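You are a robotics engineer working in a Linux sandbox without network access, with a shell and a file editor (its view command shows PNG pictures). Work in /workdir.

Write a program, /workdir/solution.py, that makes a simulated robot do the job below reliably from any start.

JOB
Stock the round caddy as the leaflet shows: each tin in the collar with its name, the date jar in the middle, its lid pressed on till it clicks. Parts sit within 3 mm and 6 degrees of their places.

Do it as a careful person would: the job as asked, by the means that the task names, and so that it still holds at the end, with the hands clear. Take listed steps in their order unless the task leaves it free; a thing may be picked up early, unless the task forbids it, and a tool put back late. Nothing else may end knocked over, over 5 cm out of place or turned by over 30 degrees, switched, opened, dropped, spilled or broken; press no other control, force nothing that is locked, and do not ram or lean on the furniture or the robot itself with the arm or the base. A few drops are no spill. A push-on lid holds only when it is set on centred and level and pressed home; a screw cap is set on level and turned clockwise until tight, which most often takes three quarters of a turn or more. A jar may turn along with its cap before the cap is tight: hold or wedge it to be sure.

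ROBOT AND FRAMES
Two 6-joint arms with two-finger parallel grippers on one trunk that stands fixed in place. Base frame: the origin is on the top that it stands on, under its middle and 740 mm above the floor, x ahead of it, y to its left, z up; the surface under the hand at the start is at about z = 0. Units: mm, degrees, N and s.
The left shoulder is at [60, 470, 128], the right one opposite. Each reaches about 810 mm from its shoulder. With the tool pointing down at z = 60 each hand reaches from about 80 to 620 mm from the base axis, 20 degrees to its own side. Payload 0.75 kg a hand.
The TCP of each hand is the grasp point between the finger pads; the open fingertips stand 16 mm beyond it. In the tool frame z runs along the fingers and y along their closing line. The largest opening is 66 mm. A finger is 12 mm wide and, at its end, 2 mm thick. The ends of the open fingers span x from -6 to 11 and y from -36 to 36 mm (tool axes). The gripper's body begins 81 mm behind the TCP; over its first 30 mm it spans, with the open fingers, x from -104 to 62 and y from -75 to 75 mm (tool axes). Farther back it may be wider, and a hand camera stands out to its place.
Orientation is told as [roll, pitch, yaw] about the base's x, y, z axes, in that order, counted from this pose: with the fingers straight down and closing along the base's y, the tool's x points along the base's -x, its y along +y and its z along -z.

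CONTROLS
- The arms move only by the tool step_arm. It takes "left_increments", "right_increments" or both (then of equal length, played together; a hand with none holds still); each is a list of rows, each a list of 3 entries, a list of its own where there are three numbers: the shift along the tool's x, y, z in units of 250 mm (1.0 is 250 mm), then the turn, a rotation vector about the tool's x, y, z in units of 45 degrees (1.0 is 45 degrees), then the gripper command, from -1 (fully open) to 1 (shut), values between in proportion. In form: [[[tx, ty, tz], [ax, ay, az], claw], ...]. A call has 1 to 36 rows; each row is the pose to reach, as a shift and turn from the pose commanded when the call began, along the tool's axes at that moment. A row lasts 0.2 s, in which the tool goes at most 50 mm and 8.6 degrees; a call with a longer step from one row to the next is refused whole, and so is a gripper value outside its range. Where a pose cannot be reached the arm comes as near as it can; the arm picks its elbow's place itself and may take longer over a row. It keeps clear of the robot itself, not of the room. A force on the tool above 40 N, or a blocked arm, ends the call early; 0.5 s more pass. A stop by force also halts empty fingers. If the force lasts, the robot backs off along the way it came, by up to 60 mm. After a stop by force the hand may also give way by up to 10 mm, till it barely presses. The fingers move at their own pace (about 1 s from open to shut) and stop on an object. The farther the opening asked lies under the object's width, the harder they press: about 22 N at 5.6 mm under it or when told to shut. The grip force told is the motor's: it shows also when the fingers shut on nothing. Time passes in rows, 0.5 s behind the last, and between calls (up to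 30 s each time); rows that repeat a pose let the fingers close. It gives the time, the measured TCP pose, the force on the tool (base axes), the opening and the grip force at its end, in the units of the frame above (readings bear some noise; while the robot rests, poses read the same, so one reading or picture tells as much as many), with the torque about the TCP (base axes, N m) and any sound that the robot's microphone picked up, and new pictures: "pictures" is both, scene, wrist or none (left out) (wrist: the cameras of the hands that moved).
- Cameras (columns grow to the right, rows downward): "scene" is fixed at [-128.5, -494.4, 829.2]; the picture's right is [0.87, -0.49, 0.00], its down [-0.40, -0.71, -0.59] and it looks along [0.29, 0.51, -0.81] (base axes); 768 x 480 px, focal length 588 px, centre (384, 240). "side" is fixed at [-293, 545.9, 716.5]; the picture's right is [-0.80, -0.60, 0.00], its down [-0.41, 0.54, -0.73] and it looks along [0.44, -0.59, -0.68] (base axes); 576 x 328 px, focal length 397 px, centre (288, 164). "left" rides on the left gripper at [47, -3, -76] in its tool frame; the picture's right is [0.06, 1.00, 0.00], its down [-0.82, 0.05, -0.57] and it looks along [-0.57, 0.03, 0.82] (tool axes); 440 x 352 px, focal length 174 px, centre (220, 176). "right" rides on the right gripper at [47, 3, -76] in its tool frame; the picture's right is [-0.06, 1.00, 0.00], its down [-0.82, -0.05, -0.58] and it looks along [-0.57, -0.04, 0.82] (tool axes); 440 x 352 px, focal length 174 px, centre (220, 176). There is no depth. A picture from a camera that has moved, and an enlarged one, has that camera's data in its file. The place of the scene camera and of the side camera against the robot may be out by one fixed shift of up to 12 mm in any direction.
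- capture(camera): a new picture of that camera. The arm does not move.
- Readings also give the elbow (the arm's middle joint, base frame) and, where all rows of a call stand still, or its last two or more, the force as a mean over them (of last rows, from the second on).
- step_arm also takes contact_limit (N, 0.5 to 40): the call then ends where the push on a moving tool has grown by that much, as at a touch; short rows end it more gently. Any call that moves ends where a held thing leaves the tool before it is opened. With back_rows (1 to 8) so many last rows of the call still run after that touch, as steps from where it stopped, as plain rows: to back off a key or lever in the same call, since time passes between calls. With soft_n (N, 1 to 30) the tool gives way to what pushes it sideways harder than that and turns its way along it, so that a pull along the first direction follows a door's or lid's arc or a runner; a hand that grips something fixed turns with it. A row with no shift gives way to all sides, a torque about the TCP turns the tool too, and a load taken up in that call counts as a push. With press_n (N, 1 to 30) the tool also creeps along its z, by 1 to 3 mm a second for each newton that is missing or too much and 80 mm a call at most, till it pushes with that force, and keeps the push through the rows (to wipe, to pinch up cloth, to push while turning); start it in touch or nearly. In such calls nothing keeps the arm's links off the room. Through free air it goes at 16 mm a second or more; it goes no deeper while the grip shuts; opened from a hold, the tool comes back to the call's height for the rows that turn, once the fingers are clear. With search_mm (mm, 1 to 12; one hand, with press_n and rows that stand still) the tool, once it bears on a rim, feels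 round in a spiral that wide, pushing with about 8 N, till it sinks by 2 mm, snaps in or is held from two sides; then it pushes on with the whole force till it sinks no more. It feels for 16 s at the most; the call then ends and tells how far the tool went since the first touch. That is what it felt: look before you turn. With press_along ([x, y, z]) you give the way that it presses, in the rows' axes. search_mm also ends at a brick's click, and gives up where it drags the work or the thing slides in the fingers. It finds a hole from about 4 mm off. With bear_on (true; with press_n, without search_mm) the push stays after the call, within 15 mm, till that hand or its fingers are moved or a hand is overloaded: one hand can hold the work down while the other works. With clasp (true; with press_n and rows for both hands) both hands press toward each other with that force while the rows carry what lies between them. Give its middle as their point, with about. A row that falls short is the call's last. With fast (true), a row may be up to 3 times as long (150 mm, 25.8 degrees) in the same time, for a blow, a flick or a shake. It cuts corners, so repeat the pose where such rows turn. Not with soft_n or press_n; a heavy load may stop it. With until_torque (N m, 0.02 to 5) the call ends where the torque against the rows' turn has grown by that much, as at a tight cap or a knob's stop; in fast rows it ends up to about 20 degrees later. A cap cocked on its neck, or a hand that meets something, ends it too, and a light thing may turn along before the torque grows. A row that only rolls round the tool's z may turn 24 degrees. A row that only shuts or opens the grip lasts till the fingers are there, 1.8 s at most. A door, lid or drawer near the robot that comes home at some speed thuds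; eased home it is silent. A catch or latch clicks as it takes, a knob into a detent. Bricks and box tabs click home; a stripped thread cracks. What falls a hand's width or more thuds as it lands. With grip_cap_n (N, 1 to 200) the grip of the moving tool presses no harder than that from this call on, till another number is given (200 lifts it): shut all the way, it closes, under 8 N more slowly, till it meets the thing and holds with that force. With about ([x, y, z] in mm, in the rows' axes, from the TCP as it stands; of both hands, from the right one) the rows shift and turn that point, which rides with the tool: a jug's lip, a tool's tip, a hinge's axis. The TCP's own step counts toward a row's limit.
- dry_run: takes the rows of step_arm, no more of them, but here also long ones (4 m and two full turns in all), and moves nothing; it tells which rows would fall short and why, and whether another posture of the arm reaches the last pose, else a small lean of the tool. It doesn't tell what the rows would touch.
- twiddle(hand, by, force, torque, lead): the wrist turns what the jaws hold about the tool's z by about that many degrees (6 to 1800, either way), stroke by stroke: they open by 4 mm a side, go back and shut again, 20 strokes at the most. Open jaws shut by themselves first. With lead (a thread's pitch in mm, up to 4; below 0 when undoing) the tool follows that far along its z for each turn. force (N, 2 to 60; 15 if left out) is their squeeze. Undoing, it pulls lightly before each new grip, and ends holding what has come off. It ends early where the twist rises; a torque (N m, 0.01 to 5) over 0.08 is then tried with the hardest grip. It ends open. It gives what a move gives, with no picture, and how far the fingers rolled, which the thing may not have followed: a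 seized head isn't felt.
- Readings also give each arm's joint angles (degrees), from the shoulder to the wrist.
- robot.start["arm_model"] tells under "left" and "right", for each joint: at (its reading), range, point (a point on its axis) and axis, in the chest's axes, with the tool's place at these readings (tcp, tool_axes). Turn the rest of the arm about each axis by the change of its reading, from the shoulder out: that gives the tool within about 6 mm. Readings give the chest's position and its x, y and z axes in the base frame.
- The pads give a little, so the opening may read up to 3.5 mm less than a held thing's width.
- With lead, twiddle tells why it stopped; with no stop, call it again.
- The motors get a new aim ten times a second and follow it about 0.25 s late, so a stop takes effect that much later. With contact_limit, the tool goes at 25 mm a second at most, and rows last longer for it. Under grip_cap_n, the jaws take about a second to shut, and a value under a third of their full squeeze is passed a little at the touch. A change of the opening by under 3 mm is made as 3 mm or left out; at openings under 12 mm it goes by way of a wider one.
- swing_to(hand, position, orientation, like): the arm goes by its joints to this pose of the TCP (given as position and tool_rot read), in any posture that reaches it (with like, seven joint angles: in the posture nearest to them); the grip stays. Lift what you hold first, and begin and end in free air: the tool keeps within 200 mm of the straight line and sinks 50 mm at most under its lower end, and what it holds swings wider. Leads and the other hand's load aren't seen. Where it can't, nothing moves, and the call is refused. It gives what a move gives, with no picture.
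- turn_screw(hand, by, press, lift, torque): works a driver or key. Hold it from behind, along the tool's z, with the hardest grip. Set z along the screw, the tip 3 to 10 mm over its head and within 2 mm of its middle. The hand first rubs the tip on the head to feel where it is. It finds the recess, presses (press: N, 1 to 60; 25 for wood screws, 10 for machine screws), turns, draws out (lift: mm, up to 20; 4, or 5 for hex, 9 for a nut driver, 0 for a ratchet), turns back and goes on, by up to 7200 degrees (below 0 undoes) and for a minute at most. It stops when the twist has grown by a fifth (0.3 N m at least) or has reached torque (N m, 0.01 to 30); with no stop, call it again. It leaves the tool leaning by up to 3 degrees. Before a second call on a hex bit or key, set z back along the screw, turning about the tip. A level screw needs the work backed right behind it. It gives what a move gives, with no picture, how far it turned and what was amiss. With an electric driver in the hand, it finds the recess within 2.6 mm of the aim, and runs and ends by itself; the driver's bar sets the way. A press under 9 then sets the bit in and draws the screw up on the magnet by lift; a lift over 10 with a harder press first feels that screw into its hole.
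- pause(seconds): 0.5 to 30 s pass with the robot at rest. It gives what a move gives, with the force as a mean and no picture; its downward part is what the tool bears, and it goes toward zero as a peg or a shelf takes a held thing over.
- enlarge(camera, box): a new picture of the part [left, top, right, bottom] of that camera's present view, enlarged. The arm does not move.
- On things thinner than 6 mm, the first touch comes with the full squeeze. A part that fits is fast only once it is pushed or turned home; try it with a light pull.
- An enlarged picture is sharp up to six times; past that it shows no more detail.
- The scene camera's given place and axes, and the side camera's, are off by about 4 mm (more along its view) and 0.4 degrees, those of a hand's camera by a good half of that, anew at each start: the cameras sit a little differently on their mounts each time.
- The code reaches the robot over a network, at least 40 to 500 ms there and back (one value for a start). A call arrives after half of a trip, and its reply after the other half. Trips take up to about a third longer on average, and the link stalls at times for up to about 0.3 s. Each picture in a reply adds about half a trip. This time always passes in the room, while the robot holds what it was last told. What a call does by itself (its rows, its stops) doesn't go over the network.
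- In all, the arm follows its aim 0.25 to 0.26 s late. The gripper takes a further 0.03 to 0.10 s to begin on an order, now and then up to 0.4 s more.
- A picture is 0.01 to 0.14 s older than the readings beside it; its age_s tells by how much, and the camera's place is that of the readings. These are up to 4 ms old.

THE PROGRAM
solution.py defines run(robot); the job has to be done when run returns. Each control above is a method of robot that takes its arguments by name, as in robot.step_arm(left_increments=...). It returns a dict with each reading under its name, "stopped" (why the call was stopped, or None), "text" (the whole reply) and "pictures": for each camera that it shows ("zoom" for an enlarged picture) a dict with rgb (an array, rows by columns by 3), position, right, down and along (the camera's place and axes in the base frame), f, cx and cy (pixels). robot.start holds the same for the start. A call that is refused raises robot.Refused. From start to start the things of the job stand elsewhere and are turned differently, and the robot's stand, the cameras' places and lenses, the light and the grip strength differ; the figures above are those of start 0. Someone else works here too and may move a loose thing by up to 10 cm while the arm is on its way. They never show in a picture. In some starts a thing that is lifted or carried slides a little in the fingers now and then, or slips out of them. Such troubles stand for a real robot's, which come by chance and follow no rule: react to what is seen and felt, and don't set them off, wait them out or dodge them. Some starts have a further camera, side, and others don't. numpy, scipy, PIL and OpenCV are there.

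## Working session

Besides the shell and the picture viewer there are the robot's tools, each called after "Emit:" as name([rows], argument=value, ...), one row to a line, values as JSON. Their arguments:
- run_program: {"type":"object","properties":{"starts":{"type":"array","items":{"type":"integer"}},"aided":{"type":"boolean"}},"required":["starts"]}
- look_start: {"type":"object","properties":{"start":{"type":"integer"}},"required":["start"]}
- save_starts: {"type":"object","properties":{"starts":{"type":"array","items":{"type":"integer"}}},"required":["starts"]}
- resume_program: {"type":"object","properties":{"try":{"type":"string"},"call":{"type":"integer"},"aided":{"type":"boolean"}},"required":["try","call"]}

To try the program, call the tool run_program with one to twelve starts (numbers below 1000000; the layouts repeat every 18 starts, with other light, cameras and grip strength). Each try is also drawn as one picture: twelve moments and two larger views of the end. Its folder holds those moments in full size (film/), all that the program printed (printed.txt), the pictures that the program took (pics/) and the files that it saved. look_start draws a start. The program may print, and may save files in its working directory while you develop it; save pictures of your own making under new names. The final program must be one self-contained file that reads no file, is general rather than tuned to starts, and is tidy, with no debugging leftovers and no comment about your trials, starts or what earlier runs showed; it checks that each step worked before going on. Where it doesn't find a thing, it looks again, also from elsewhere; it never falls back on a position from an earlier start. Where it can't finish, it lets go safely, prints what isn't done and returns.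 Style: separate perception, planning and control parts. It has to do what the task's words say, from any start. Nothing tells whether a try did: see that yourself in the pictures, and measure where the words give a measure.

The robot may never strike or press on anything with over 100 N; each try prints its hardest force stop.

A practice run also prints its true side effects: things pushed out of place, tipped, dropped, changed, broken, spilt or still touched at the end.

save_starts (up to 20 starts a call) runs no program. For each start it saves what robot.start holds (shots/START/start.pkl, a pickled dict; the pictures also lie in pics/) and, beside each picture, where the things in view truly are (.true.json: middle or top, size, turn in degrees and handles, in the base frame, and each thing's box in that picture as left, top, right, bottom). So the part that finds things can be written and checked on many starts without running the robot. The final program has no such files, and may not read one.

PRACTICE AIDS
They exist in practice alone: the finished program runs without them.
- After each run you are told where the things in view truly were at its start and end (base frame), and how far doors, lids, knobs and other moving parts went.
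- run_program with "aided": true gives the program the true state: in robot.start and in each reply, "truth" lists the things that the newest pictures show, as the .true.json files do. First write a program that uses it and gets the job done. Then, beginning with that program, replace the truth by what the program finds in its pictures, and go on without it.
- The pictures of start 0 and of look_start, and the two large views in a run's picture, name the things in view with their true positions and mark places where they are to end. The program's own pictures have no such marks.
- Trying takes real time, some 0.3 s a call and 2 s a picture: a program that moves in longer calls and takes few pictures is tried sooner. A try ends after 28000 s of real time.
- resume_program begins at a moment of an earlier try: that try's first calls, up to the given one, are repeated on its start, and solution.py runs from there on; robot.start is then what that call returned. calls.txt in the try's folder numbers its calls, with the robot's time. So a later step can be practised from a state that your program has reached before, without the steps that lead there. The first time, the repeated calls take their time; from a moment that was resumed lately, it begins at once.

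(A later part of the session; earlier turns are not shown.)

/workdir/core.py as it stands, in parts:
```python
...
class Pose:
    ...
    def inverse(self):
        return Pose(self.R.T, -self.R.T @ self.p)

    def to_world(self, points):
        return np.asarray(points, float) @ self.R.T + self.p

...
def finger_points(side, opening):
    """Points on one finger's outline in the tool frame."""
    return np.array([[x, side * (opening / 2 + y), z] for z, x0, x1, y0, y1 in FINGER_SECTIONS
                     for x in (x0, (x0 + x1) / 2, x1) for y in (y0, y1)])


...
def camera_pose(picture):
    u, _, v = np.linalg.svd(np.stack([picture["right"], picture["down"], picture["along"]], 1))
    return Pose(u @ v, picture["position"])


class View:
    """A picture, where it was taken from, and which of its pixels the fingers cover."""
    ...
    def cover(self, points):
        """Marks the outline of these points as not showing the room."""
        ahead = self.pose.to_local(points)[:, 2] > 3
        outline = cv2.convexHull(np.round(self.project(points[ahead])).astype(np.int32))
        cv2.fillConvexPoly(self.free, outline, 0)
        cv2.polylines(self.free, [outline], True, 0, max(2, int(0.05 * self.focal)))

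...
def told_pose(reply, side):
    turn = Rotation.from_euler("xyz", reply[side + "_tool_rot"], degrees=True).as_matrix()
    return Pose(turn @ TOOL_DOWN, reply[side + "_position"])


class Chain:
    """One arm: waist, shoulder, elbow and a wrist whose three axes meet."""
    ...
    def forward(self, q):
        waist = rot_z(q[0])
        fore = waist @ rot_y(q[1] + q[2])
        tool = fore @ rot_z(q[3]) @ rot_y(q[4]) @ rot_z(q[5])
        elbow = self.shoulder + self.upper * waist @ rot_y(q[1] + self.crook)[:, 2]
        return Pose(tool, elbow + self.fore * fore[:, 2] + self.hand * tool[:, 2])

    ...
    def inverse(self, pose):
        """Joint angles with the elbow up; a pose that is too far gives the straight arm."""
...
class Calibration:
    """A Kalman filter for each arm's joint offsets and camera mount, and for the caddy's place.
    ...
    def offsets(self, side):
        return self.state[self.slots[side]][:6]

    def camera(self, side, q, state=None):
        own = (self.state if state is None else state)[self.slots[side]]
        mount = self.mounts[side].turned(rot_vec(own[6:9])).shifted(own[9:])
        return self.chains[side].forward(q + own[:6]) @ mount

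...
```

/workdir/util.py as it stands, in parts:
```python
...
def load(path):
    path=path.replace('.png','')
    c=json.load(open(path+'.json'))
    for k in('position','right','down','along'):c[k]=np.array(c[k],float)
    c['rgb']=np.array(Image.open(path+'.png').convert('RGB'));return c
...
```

```bash
cd /workdir && cat src/30_kin.py src/32_route.py src/40_arm.py dev_survey.py
```

```text
# ======================================================================================
# Planning: the arms' kinematics and their calibration
# ======================================================================================

def told_pose(reply, side):
    turn = Rotation.from_euler("xyz", reply[side + "_tool_rot"], degrees=True).as_matrix()
    return Pose(turn @ TOOL_DOWN, reply[side + "_position"])


class Chain:
    """One arm: waist, shoulder, elbow and a wrist whose three axes meet."""

    def __init__(self, start, side):
        model = start["arm_model"][side]
        points, joints = np.array(model["point"], float), [0, 1, 3, 4, 5, 6]
        self.shoulder = np.array(start["chest position"], float) + points[1]
        self.upper, self.fore = norm(points[3] - points[1]), norm(points[5] - points[3])
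        self.hand = norm(np.array(model["tcp"]) - points[5])
        out = np.cross(model["axis"][1], UP)
        self.crook = np.arctan2((points[3] - points[1]) @ out, (points[3] - points[1])[2]) - model["at"][1] * DEG
        self.low, self.high = np.array(model["range"], float)[joints].T * DEG

    def forward(self, q):
        waist = rot_z(q[0])
        fore = waist @ rot_y(q[1] + q[2])
        tool = fore @ rot_z(q[3]) @ rot_y(q[4]) @ rot_z(q[5])
        elbow = self.shoulder + self.upper * waist @ rot_y(q[1] + self.crook)[:, 2]
        return Pose(tool, elbow + self.fore * fore[:, 2] + self.hand * tool[:, 2])

    def stretch(self, pose):
        """The wrist's distance from the shoulder as a share of the straight arm."""
        return norm(pose.p - self.hand * pose.axis - self.shoulder) / (self.upper + self.fore)

    def inverse(self, pose):
        """Joint angles with the elbow up; a pose that is too far gives the straight arm."""
        wrist = pose.p - self.hand * pose.axis - self.shoulder
        bend = np.arccos(np.clip((wrist @ wrist - self.upper ** 2 - self.fore ** 2)
                                 / (2 * self.upper * self.fore), -1, 1))
        waist = np.arctan2(wrist[1], wrist[0])
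        upper = (np.arctan2(np.hypot(wrist[0], wrist[1]), wrist[2])
                 - np.arctan2(self.fore * np.sin(bend), self.upper + self.fore * np.cos(bend)))
        m = (rot_z(waist) @ rot_y(upper + bend)).T @ pose.R
        return np.array([waist, upper - self.crook, bend + self.crook, np.arctan2(m[1, 2], m[0, 2]),
                         np.arccos(np.clip(m[2, 2], -1, 1)), np.arctan2(m[2, 1], -m[2, 0])])

    def jacobian(self, q):
        """Turn and shift of the tool for each joint."""
        pose = self.forward(q)
        return np.array([self.forward(q + d).minus(pose) for d in 1e-5 * np.eye(6)]).T / 1e-5

    def levers(self, q):
        """How hard gravity bears on each joint, as a share of the most it can."""
        fore = np.sin(q[1] + q[2])
        tool = -self.forward(q).axis @ heading(q[0])
        return np.array([0, 0.55 * np.sin(q[1] + self.crook) + 0.45 * fore - 0.1 * tool,
                         fore - 0.25 * tool, 0, -tool, 0])


class Calibration:
    """A Kalman filter for each arm's joint offsets and camera mount, and for the caddy's place.

    Every fit of the caddy in a hand's picture tells where that camera truly is.
    """
    ARM_SPREAD = np.r_[np.array([0.7, 1, 1, 3.5, 3.5, 3.5]) * DEG, [0.25 * DEG] * 3, [2.0] * 3]
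    CADDY = slice(24, 27)

    def __init__(self, chains, mounts):
        self.chains, self.mounts = chains, mounts
        self.slots = {side: slice(12 * k, 12 * k + 12) for k, side in enumerate(chains)}
        self.state = np.zeros(27)
        self.covariance = np.diag(np.r_[self.ARM_SPREAD, self.ARM_SPREAD, 1, 1, 1] ** 2)
        self.looks = dict.fromkeys(chains, 0)

    def offsets(self, side):
        return self.state[self.slots[side]][:6]

    def camera(self, side, q, state=None):
        own = (self.state if state is None else state)[self.slots[side]]
        mount = self.mounts[side].turned(rot_vec(own[6:9])).shifted(own[9:])
        return self.chains[side].forward(q + own[:6]) @ mount

    def caddy(self, state=None):
        x, y, yaw = (self.state if state is None else state)[self.CADDY]
        return Pose(rot_z(yaw), (x, y, 0))

    def reset_caddy(self, pose):
        self.state[self.CADDY] = pose.p[0], pose.p[1], pose.yaw
        self.covariance[self.CADDY, :] = self.covariance[:, self.CADDY] = 0
        self.loosen_caddy(25, 8 * DEG)

    def loosen_caddy(self, shift, turn):
        self.covariance[self.CADDY, self.CADDY] += np.diag([shift, shift, turn]) ** 2

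    def learn(self, side, q, camera, fit):
        """Takes in a fit of the caddy that was made with the camera believed at 'camera'."""
        seen = camera.inverse() @ fit.pose

        def misfit(state):
            return (self.camera(side, q, state) @ seen).minus(self.caddy(state))

        noise = 3 * fit.covariance + np.diag(spread(0.15, 0.15, 0.5, 0.5) ** 2)
        state, nudges = self.state.copy(), 1e-5 * np.eye(len(self.state))
        for _ in range(3):
            error = misfit(state)
            slopes = np.array([misfit(state + nudge) - error for nudge in nudges]).T / 1e-5
            gain = self.covariance @ slopes.T @ np.linalg.inv(slopes @ self.covariance @ slopes.T + noise)
            state = self.state - gain @ (error + slopes @ (self.state - state))
        self.state, self.covariance = state, self.covariance - gain @ slopes @ self.covariance
        self.looks[side] += 1


def arm_frame(chain, pose):
    """A tool pose as its arm sees it: bearing, radius, height, lean (two numbers) and spin."""
    offset = pose.p - chain.shoulder
    bearing = np.arctan2(offset[1], offset[0])
    turn = rot_z(-bearing) @ pose.R
    lean = swing(-UP, turn[:, 2])
    spin = TOOL_DOWN @ lean.T @ turn
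    return np.r_[bearing, np.hypot(offset[0], offset[1]), pose.p[2], vec_of(lean)[:2],
                 np.arctan2(spin[1, 0], spin[0, 0])]


def from_arm_frame(chain, values):
    bearing, radius, height, lean_x, lean_y, spin = values
    return Pose(rot_z(bearing) @ rot_vec([lean_x, lean_y, 0]) @ TOOL_DOWN @ rot_z(spin),
                chain.shoulder * [1, 1, 0] + radius * heading(bearing) + height * UP)


def sweep(chain, stops, step_mm=28.0):
    """Poses along a path through stops given in the arm's frame, easing into the last."""
    path = []
    for k, (a, b) in enumerate(zip(stops, stops[1:])):
        change = np.abs(b - a)
        length = norm([change[0] * max(a[1], b[1]), change[1], change[2]])
        turn = norm(change[3:5]) + abs((b - a)[5] - (b - a)[0])
        count = int(max(length / step_mm, turn / (6.5 * DEG), change[5] / (8 * DEG))) + 1
        shares = list(np.arange(1, count + 1) / count)
        if k == len(stops) - 2:
            shares[-1:] = [1 - 0.4 / count, 1 - 0.12 / count, 1.0]
        path += [from_arm_frame(chain, a + share * (b - a)) for share in shares]
    return path


# ======================================================================================
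# Control: moving a soft arm
# ======================================================================================

class Lag:
    """Learns by how much each joint stays off its command: a sag, and friction against its motion."""
    SCATTER = np.array([0.05, 0.12, 0.15, 0.12, 0.1, 0.12]) * DEG

    def __init__(self):
        # For each joint: sag, sag per gravity lever, friction, friction per gravity lever.
        self.terms = np.array([[0, 0, 0.16, 0], [0, 1.2, 0.5, 0.8], [0, 0, 0.4, 0],
                               [0, 0, 0.08, 0], [0, 0, 0.2, 0], [0, 0, 0.14, 0]]) * DEG
        doubt = np.array([[0.1, 0, 0.04, 0], [0.5, 0.6, 0.3, 0.3], [0.3, 0.3, 0.12, 0.05],
                          [0.15, 0, 0.05, 0], [0.2, 0.2, 0.06, 0.03], [0.15, 0, 0.05, 0]]) * DEG
        self.covariance = np.array([np.diag(row ** 2) for row in doubt])

    @staticmethod
    def factors(levers, ways):
        return np.stack([np.ones(6), levers, -ways, -ways * np.abs(levers)], 1)

    def expected(self, levers, ways):
        return (self.terms * self.factors(levers, ways)).sum(1)

    def learn(self, levers, ways, lag, joints, travel):
        drift = 0.3 + 1.0 * min(travel, 1.0)
        for j in np.nonzero(joints)[0]:
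            row, covariance = self.factors(levers, ways)[j], self.covariance[j]
            covariance += np.diag([1, 0, 0.1, 0]) ** 2 * (drift * self.SCATTER[j]) ** 2
            gain = covariance @ row / (row @ covariance @ row + self.SCATTER[j] ** 2)
            self.terms[j] += gain * (lag[j] - row @ self.terms[j])
            covariance -= np.outer(gain, row @ covariance)


class Arm:
    """Drives one arm to true poses: joint offsets, sag and friction are made up for in the commands."""
    ROW_MM, ROW_TURN, MAX_ROWS = 46.0, 8.0 * DEG, 36

    def __init__(self, robot, side, chain, calibration):
        self.robot, self.side, self.chain, self.calibration = robot, side, chain, calibration
        self.lag = Lag()
        self.claw = -1.0
        self.sounds = []
        self.take_in(robot.start)
        self.command = told_pose(robot.start, side)

    def take_in(self, reply):
        self.reply = reply
        self.q = self.chain.inverse(told_pose(reply, self.side))
        self.opening = float(reply[self.side + "_gripper_width"])

    @property
    def pose(self):
        return self.chain.forward(self.q + self.calibration.offsets(self.side))

    def joints_for(self, pose):
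        return self.chain.inverse(pose) - self.calibration.offsets(self.side)

    def aim(self, q, ways):
        """The command under which the joints come to q when they move these ways (0: at rest)."""
        return q - self.lag.expected(self.chain.levers(q), ways)

    def swing_to(self, pose):
        """Goes to a pose by the robot's own absolute move, which also makes the command known again."""
        self.command = self.chain.forward(self.aim(self.joints_for(pose), np.zeros(6)))
        angles = Rotation.from_matrix(self.command.R @ TOOL_DOWN).as_euler("xyz", degrees=True)
        self.take_in(self.robot.swing_to(hand=self.side, position=self.command.p.tolist(),
                                         orientation=angles.tolist()))

    def send(self, aims, picture=False):
        """Plays joint commands, one row each unless they lie too far apart."""
        poses, last = [], self.command
        for aim in aims:
            pose = self.chain.forward(aim)
            step = pose.minus(last)
            count = int(max(norm(step[:3]) / self.ROW_TURN, norm(step[3:]) / self.ROW_MM)) + 1
            poses += [last.turned(rot_vec(step[:3] * k / count)).shifted(step[3:] * k / count)
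                      for k in range(1, count + 1)]
            last = pose
        while poses:
            batch, poses = poses[:self.MAX_ROWS], poses[self.MAX_ROWS:]
            steps = [self.command.inverse() @ pose for pose in batch]
            rows = [[(s.p / 250).tolist(), (vec_of(s.R) / (45 * DEG)).tolist(), self.claw] for s in steps]
            extra = {"pictures": "wrist"} if picture and not poses else {}
            self.take_in(self.robot.step_arm(**{self.side + "_increments": rows}, **extra))
            self.command = batch[-1]
            if self.reply["stopped"]:
                raise Trouble(f"the {self.side} arm stopped: {self.reply['stopped']}")

    def follow(self, path, free=True, picture=False):
        """Moves through true poses, a row each, and comes to rest with no friction bearing on the joints."""
        joints = [self.q] + [self.joints_for(pose) for pose in path]
        ways, turned_at, aims = np.zeros(6), self.q.copy(), []
        for before, q in zip(joints, joints[1:]):
            ahead = np.where(np.abs(q - before) > 1e-5, np.sign(q - before), ways)
            ahead *= np.abs(np.array(joints) - self.q).max(0) > 0.03 * DEG
            turned_at = np.where(ahead != ways, before, turned_at)
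            ways = ahead
            if not aims:
                aims.append(self.aim(before, 0.9 * ways))
            aims.append(self.aim(q, ways))
        goal, driven = joints[-1], aims[-1]
        self.send(aims + [driven] * 3 + [self.aim(goal, 0 * ways)], picture)
        if free:
            moved = (ways != 0) & (ways * (self.q - turned_at) > 0.08 * DEG)
            self.lag.learn(self.chain.levers(self.q), ways, self.q - driven, moved, np.abs(goal - joints[0]).max())

    def move_straight(self, goal, step_mm=8.0, free=True, picture=False):
        start = self.pose
        step = goal.minus(start)
        count = int(max(norm(step[3:]) / step_mm, norm(step[:3]) / (min(0.5 * step_mm, 6) * DEG))) + 1
        self.follow([start.turned(rot_vec(step[:3] * k / count)).shifted(step[3:] * k / count)
                     for k in range(1, count + 1)], free, picture)

    def set_opening(self, opening, rows=4):
        self.claw = float(np.clip(1 - 2 * opening / FULL_OPENING, -1, 1))
        self.send([self.aim(self.q, np.zeros(6))] * rows)

    def view(self, picture=None):
        """The hand camera's picture at its calibrated place, with the fingers masked."""
        picture = picture or self.robot.capture(camera=self.side)["pictures"][self.side]
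        view = View(picture, self.calibration.camera(self.side, self.q))
        for side in (-1, 1):
            view.cover(self.pose.to_world(finger_points(side, self.opening)))
        return view


import pickle
np.set_printoptions(precision=2,suppress=True,linewidth=200)
def run(robot):
    import sys;sys.stdout=open('log.txt','w',buffering=1)
    st=robot.start
    chains={s:Chain(st,s) for s in('left','right')}
    mounts={s:told_pose(st,s).inverse()@camera_pose(st['pictures'][s]) for s in chains}
    cal=Calibration(chains,mounts);arms={s:Arm(robot,s,chains[s],cal) for s in chains}
    data=dict(start=st,views=[],moves=[])
    def go(a,v,picture=False):
        s=-1 if a.side=='left' else 1
        v=np.array([s*v[0]*DEG,v[1],v[2],v[3]*DEG,v[4]*DEG,v[5]*DEG])
        a.follow(sweep(a.chain,[arm_frame(a.chain,a.pose),v]),picture=picture)
        e=a.pose.minus(from_arm_frame(a.chain,v));print(a.side,'err',e[3:],e[:3]/DEG)
        if picture:
            data['views'].append(dict(side=a.side,q=a.q,opening=a.opening,pic=a.reply['pictures'][a.side],truth=a.reply.get('truth')))
            return a.view(a.reply['pictures'][a.side])
    for a in arms.values(): a.swing_to(a.pose.shifted(10*UP));go(a,(-15,230,215,0,0,0))
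    data['scene']=robot.capture(camera='scene')['pictures']['scene']
    v=View(data['scene']);f=find_caddy(v)
    if f is None: v=View(st['pictures']['side']);f=find_caddy(v)
    print('scene',f.support,f.pose.p)
    cal.reset_caddy(face_red_dot(v,f.pose) or f.pose)
    for a in arms.values():
        s=-1 if a.side=='left' else 1
        b,D=arm_frame(a.chain,Pose(TOOL_DOWN,cal.caddy().p))[:2];b=s*b/DEG
        for w in((b,min(D-70,500),190,0,0,0),(b-s*6,min(D-30,515),170,0,0,-50),(b+s*6,min(D-30,515),170,0,0,50),(b,min(D-90,560),165,0,-20,0),(b,min(D-10,470),180,12,12,0)):
            view=go(a,w,True);first=cal.looks[a.side]==0
            f=track_caddy(view,cal.caddy(),(),40,5,np.arange(-9,10,3)) if first else track_caddy(view,cal.caddy(),(),16,0,(-3,0,3))
            if f:
                e=f.pose.minus(cal.caddy());cal.learn(a.side,a.q,view.pose,f);print('   fit %.2f'%f.support,f.count,e[3:],e[:3]/DEG)
            else: print('   NOFIT')
        sl=cal.slots[a.side];k=np.r_[[1/DEG]*9,1,1,1]
        print(cal.state[sl]*k,'\n',np.sqrt(np.diag(cal.covariance))[sl]*k,cal.state[24:])
        for w in((50,430),(22,440),(20,330),(55,310),(55,180),(15,200)):
            go(a,(w[0],w[1],215,0,10,0),True)
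        if TEST:
            go(a,(b,500,150,0,0,0));g=a.pose;rng=np.random.default_rng(0)
            for k in range(16):
                g=g.shifted(rng.normal(size=3)*[2,2,1] if k%4 else [0,0,-12]);a.move_straight(g,4)
                e=a.pose.minus(g);p=a.pose.p
                if k%4==3:a.take_in(robot.pause(seconds=4))
                print('   small',k,e[3:],e[:3]/DEG,a.pose.p-p)
            print(a.lag.terms/DEG)
            go(a,(b,450,200,0,0,0))
        go(a,(-15,230,215,0,0,0))
    data['cal']=(cal.state,cal.covariance)
    pickle.dump(data,open('survey.pkl','wb'))
TEST=False
```

```bash
cd /workdir && cat util.py mont.py && ls v | head -80 && ls runs | head -60 && python3 -c "
import pickle
d=pickle.load(open('runs/004_start17/log.pkl','rb'))
print(type(d),len(d))
for i,x in enumerate(d if isinstance(d,list) else d.items()):
    print(i, type(x), (x[0] if isinstance(x,(tuple,list)) else list(x.keys())))
" | head -60
```

```text
import json,numpy as np,cv2
from PIL import Image
np.set_printoptions(precision=2,suppress=True,linewidth=200)
def load(path):
    path=path.replace('.png','')
    c=json.load(open(path+'.json'))
    for k in('position','right','down','along'):c[k]=np.array(c[k],float)
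    c['rgb']=np.array(Image.open(path+'.png').convert('RGB'));return c
def unproj(c,uv,z):
    uv=np.atleast_2d(uv).astype(float)
    d=c['along']+np.outer((uv[:,0]-c['cx'])/c['f'],c['right'])+np.outer((uv[:,1]-c['cy'])/c['f'],c['down'])
    return c['position']+d*((z-c['position'][2])/d[:,2])[:,None]
def proj(c,P):
    d=np.array(P,float)-c['position'];z=d@c['along']
    return np.stack([c['cx']+c['f']*(d@c['right'])/z,c['cy']+c['f']*(d@c['down'])/z],-1)
def ortho(c,x0,y0,half,z,res=0.5):
    n=int(2*half/res);g=(np.arange(n)+.5)*res-half
    X,Y=np.meshgrid(x0+g,y0-g)
    uv=proj(c,np.stack([X,Y,np.full_like(X,z)],-1)).astype(np.float32)-.5
    return cv2.remap(c['rgb'],uv[...,0],uv[...,1],cv2.INTER_CUBIC)
import sys
from PIL import Image, ImageDraw
def mont(files,out,cols=2,scale=1.0):
    ims=[Image.open(f).convert('RGB') for f in files]
    ims=[i.resize((int(i.width*scale),int(i.height*scale)),Image.LANCZOS) for i in ims]
    w=max(i.width for i in ims);h=max(i.height for i in ims)
    M=Image.new('RGB',(w*cols,h*((len(ims)+cols-1)//cols)))
    for k,(i,f) in enumerate(zip(ims,files)):
        ImageDraw.Draw(i).text((3,3),f.split('/')[-1],fill=(255,255,0))
        M.paste(i,((k%cols)*w,(k//cols)*h))
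    M.save(out)
if __name__=='__main__':
    mont(sys.argv[4:],sys.argv[1],int(sys.argv[2]),float(sys.argv[3]))
a.png
b.png
sheet0.png
sheet1.png
sheet2.png
002_start6
003_start9
004_start17
005_start3
006_start3
007_start3
008_start18
008_start19
008_start20
008_start22
008_start23
008_start24
008_start28
008_start30
008_start32
008_start33
<class 'list'> 34
0 <class 'dict'> ['side', 'p', 'R', 'tag', 'o']
1 <class 'dict'> ['side', 'p', 'R', 'tag', 'o']
2 <class 'dict'> ['tag', 'o']
3 <class 'dict'> ['tag', 'o']
4 <class 'dict'> ['side', 'p', 'R', 'tag', 'o']
5 <class 'dict'> ['tag', 'o']
6 <class 'dict'> ['tag', 'o']
7 <class 'dict'> ['side', 'p', 'R', 'tag', 'o']
8 <class 'dict'> ['side', 'p', 'R', 'tag', 'o']
9 <class 'dict'> ['side', 'p', 'R', 'tag', 'o']
10 <class 'dict'> ['side', 'p', 'R', 'tag', 'o']
11 <class 'dict'> ['side', 'p', 'R', 'tag', 'o']
12 <class 'dict'> ['side', 'p', 'R', 'tag', 'o']
13 <class 'dict'> ['side', 'p', 'R', 'tag', 'o']
14 <class 'dict'> ['side', 'p', 'R', 'tag', 'o']
15 <class 'dict'> ['tag', 'o']
16 <class 'dict'> ['side', 'p', 'R', 'tag', 'o']
17 <class 'dict'> ['tag', 'o']
18 <class 'dict'> ['side', 'p', 'R', 'tag', 'o']
19 <class 'dict'> ['side', 'p', 'R', 'tag', 'o']
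20 <class 'dict'> ['tag', 'o']
21 <class 'dict'> ['side', 'p', 'R', 'tag', 'o']
22 <class 'dict'> ['tag', 'o']
23 <class 'dict'> ['side', 'p', 'R', 'tag', 'o']
24 <class 'dict'> ['side', 'p', 'R', 'tag', 'o']
25 <class 'dict'> ['tag', 'o']
26 <class 'dict'> ['side', 'p', 'R', 'tag', 'o']
27 <class 'dict'> ['tag', 'o']
28 <class 'dict'> ['side', 'p', 'R', 'tag', 'o']
29 <class 'dict'> ['side', 'p', 'R', 'tag', 'o']
30 <class 'dict'> ['tag', 'o']
31 <class 'dict'> ['side', 'p', 'R', 'tag', 'o']
32 <class 'dict'> ['tag', 'o']
33 <class 'dict'> ['side', 'p', 'R', 'tag', 'o']
```

View /workdir/start0/pics/000_scene.png

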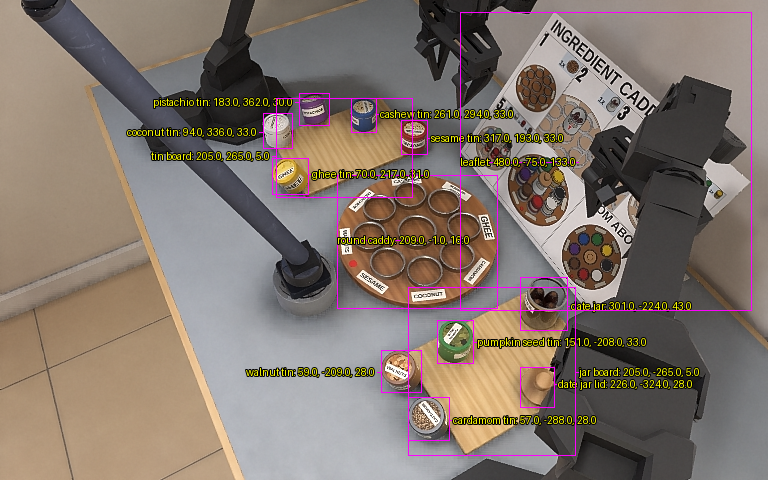

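```bash
cd /workdir && cat > sv.py <<'EOF'
import pickle,sys,numpy as np,cv2
from core import *
from PIL import Image
np.set_printoptions(precision=2,suppress=True,linewidth=200)
SURVEYS={3:'runs/005_start3',**{s:f'runs/008_start{s}' for s in (18,19,20,22,23,24,28,30,32,33)}}
def load_survey(s):
    d=pickle.load(open(SURVEYS[s]+'/survey.pkl','rb'));st=d['start']
    chains={k:Chain(st,k) for k in('left','right')}
    mounts={k:told_pose(st,k).inverse()@camera_pose(st['pictures'][k]) for k in chains}
    cal=Calibration(chains,mounts);cal.state,cal.covariance=d['cal']
    views=[]
    for v in d['views']:
        view=View(v['pic'],cal.camera(v['side'],v['q']))
        tool=chains[v['side']].forward(v['q']+cal.offsets(v['side']))
        for sd in(-1,1):view.cover(tool.to_world(finger_points(sd,v['opening'])))
        view.side=v['side'];view.tool=tool;view.truth=v['truth'];views.append(view)
    return d,cal,views
def sheet(ims,cols,out):
    h=max(i.shape[0] for i in ims);w=max(i.shape[1] for i in ims)
    M=np.zeros((h*((len(ims)+cols-1)//cols),w*cols,3),np.uint8)
    for k,i in enumerate(ims):M[k//cols*h:k//cols*h+i.shape[0],k%cols*w:k%cols*w+i.shape[1]]=np.clip(i,0,255)
    Image.fromarray(M).save(out)
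if __name__=='__main__':
    d,cal,views=load_survey(int(sys.argv[1]))
    sheet([v.rgb for v in views[5:11]+views[16:22]],4,'v/a.png')
    print(d['start']['truth'])
EOF
python3 sv.py 24 | head -c 3000; python3 -c "
import pickle
d=pickle.load(open('runs/004_start17/log.pkl','rb'))
print([(i,x['tag'],list(x['o']['pictures'])) for i,x in enumerate(d)])"
```

```text
[{'name': 'round caddy', 'centre': [305.0, 0.0, 16.0], 'size': [276.0, 276.0, 32.0], 'yaw': -90.0, 'tilt': 0, 'foot_top_z': [0.0, 32.0]}, {'name': 'walnut tin', 'centre': [159.0, -209.0, 28.0], 'size': [50.0, 50.0, 46.0], 'yaw': -59.0, 'tilt': 15, 'foot_top_z': [-3.0, 59.0]}, {'name': 'sesame tin', 'centre': [440.0, 206.0, 31.0], 'size': [50.0, 50.0, 46.0], 'yaw': 150.0, 'tilt': 24, 'foot_top_z': [-4.0, 65.0]}, {'name': 'coconut tin', 'centre': [128.0, 336.0, 23.0], 'size': [50.0, 50.0, 46.0], 'yaw': -38.0, 'tilt': 0, 'foot_top_z': [0.0, 46.0]}, {'name': 'cardamom tin', 'centre': [236.0, -322.0, 33.0], 'size': [50.0, 50.0, 46.0], 'yaw': 77.0, 'tilt': 0, 'foot_top_z': [10.0, 56.0]}, {'name': 'ghee tin', 'centre': [222.0, 223.0, 33.0], 'size': [50.0, 50.0, 46.0], 'yaw': -90.0, 'tilt': 0, 'foot_top_z': [10.0, 56.0]}, {'name': 'pumpkin seed tin', 'centre': [315.0, -185.0, 33.0], 'size': [50.0, 50.0, 46.0], 'yaw': 11.0, 'tilt': 0, 'foot_top_z': [10.0, 56.0]}, {'name': 'cashew tin', 'centre': [417.0, 335.0, 33.0], 'size': [50.0, 50.0, 46.0], 'yaw': -116.0, 'tilt': 0, 'foot_top_z': [10.0, 56.0]}, {'name': 'pistachio tin', 'centre': [305.0, 223.0, 33.0], 'size': [50.0, 50.0, 46.0], 'yaw': -90.0, 'tilt': 0, 'foot_top_z': [10.0, 56.0]}, {'name': 'date jar', 'centre': [443.0, -276.0, 40.0], 'size': [58.0, 58.0, 66.0], 'yaw': -102.0, 'tilt': 20, 'foot_top_z': [-2.0, 83.0]}, {'name': 'date jar lid', 'centre': [328.0, -319.0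, 28.0], 'size': [58.0, 58.0, 35.0], 'yaw': 7.0, 'tilt': 0, 'foot_top_z': [10.0, 45.0]}, {'name': 'jar board', 'centre': [305.0, -265.0, 5.0], 'size': [170.0, 250.0, 10.0], 'yaw': -90.0, 'tilt': 0, 'foot_top_z': [0.0, 10.0]}, {'name': 'leaflet', 'centre': [586.0, -29.0, 133.0], 'size': [420.0, 193.0, 265.0], 'yaw': -88.0, 'tilt': 0, 'foot_top_z': [0.0, 265.0]}, {'name': 'tin board', 'centre': [305.0, 265.0, 5.0], 'size': [170.0, 250.0, 10.0], 'yaw': -90.0, 'tilt': 0, 'foot_top_z': [0.0, 10.0]}]
[(0, '', []), (1, 'hx', []), (2, 'hxz', ['zoom']), (3, 'hxz', ['zoom']), (4, 'hy', []), (5, 'hyz', ['zoom']), (6, 'hyz', ['zoom']), (7, '', []), (8, 'fing', ['left']), (9, 'fing', ['left']), (10, 'fing', ['left']), (11, 'fing', ['left']), (12, 'fing', ['left']), (13, '', []), (14, 'date jar', ['right']), (15, 'date jarz', ['zoom']), (16, 'date jar', ['right']), (17, 'date jarz', ['zoom']), (18, '', []), (19, 'date jar lid', ['right']), (20, 'date jar lidz', ['zoom']), (21, 'date jar lid', ['right']), (22, 'date jar lidz', ['zoom']), (23, '', []), (24, 'pumpkin seed tin', ['right']), (25, 'pumpkin seed tinz', ['zoom']), (26, 'pumpkin seed tin', ['right']), (27, 'pumpkin seed tinz', ['zoom']), (28, '', []), (29, 'walnut tin', ['right']), (30, 'walnut tinz', ['zoom']), (31, 'walnut tin', ['right']), (32, 'walnut tinz', ['zoom']), (33, '', [])]
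```

View /workdir/v/a.png

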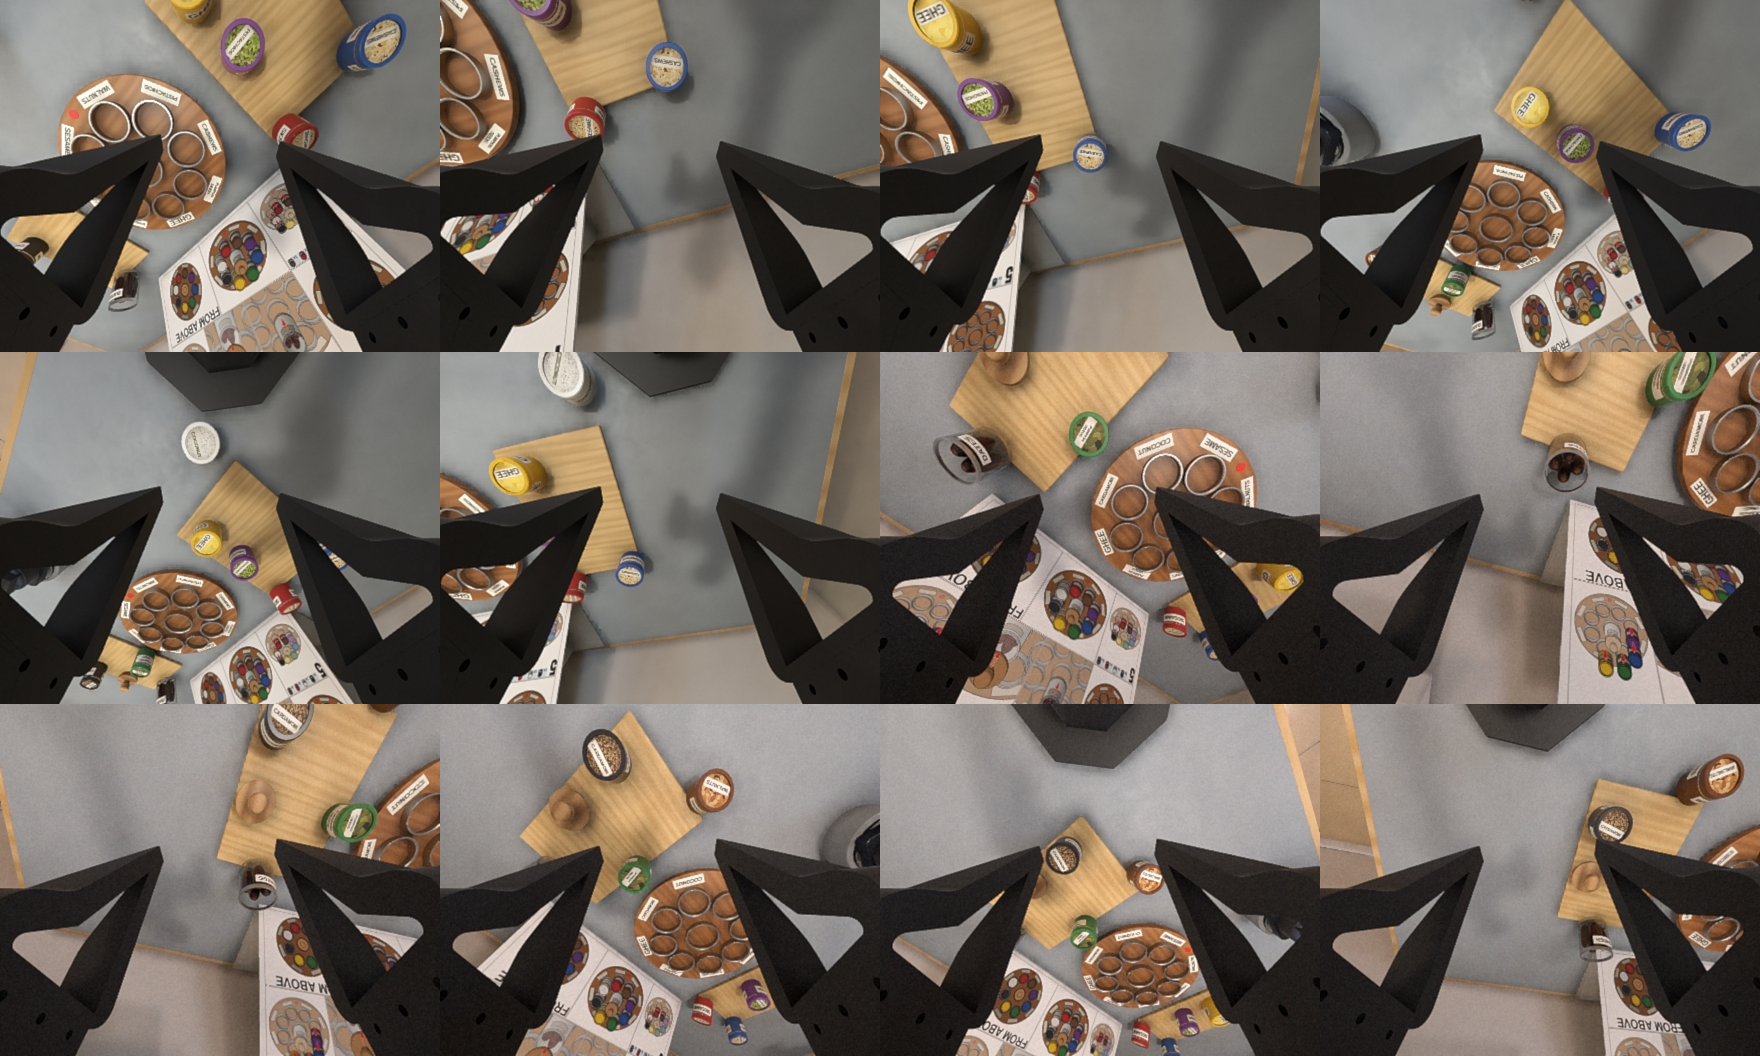

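```bash
cd /workdir && python3 -c "
from sv import *
d=pickle.load(open('runs/004_start17/log.pkl','rb'))
ims=[d[i]['o']['pictures']['zoom']['rgb'] for i in (15,17,20,22,25,27,30,32)]
print([i.shape for i in ims]);print({k:v for k,v in d[20]['o']['pictures']['zoom'].items() if k!='rgb'})
sheet(ims,4,'v/a.png')
"
```

```text
[(352, 440, 3), (352, 440, 3), (352, 440, 3), (352, 440, 3), (352, 440, 3), (352, 440, 3), (352, 440, 3), (352, 440, 3)]
{'position': array([ 303.9, -326.8,  194.7]), 'right': array([-0.45,  0.89,  0.01]), 'down': array([0.73, 0.36, 0.58]), 'along': array([ 0.52,  0.26, -0.81]), 'f': 511.8, 'cx': 228.8, 'cy': 357.9, 'age_s': 0.03}
```

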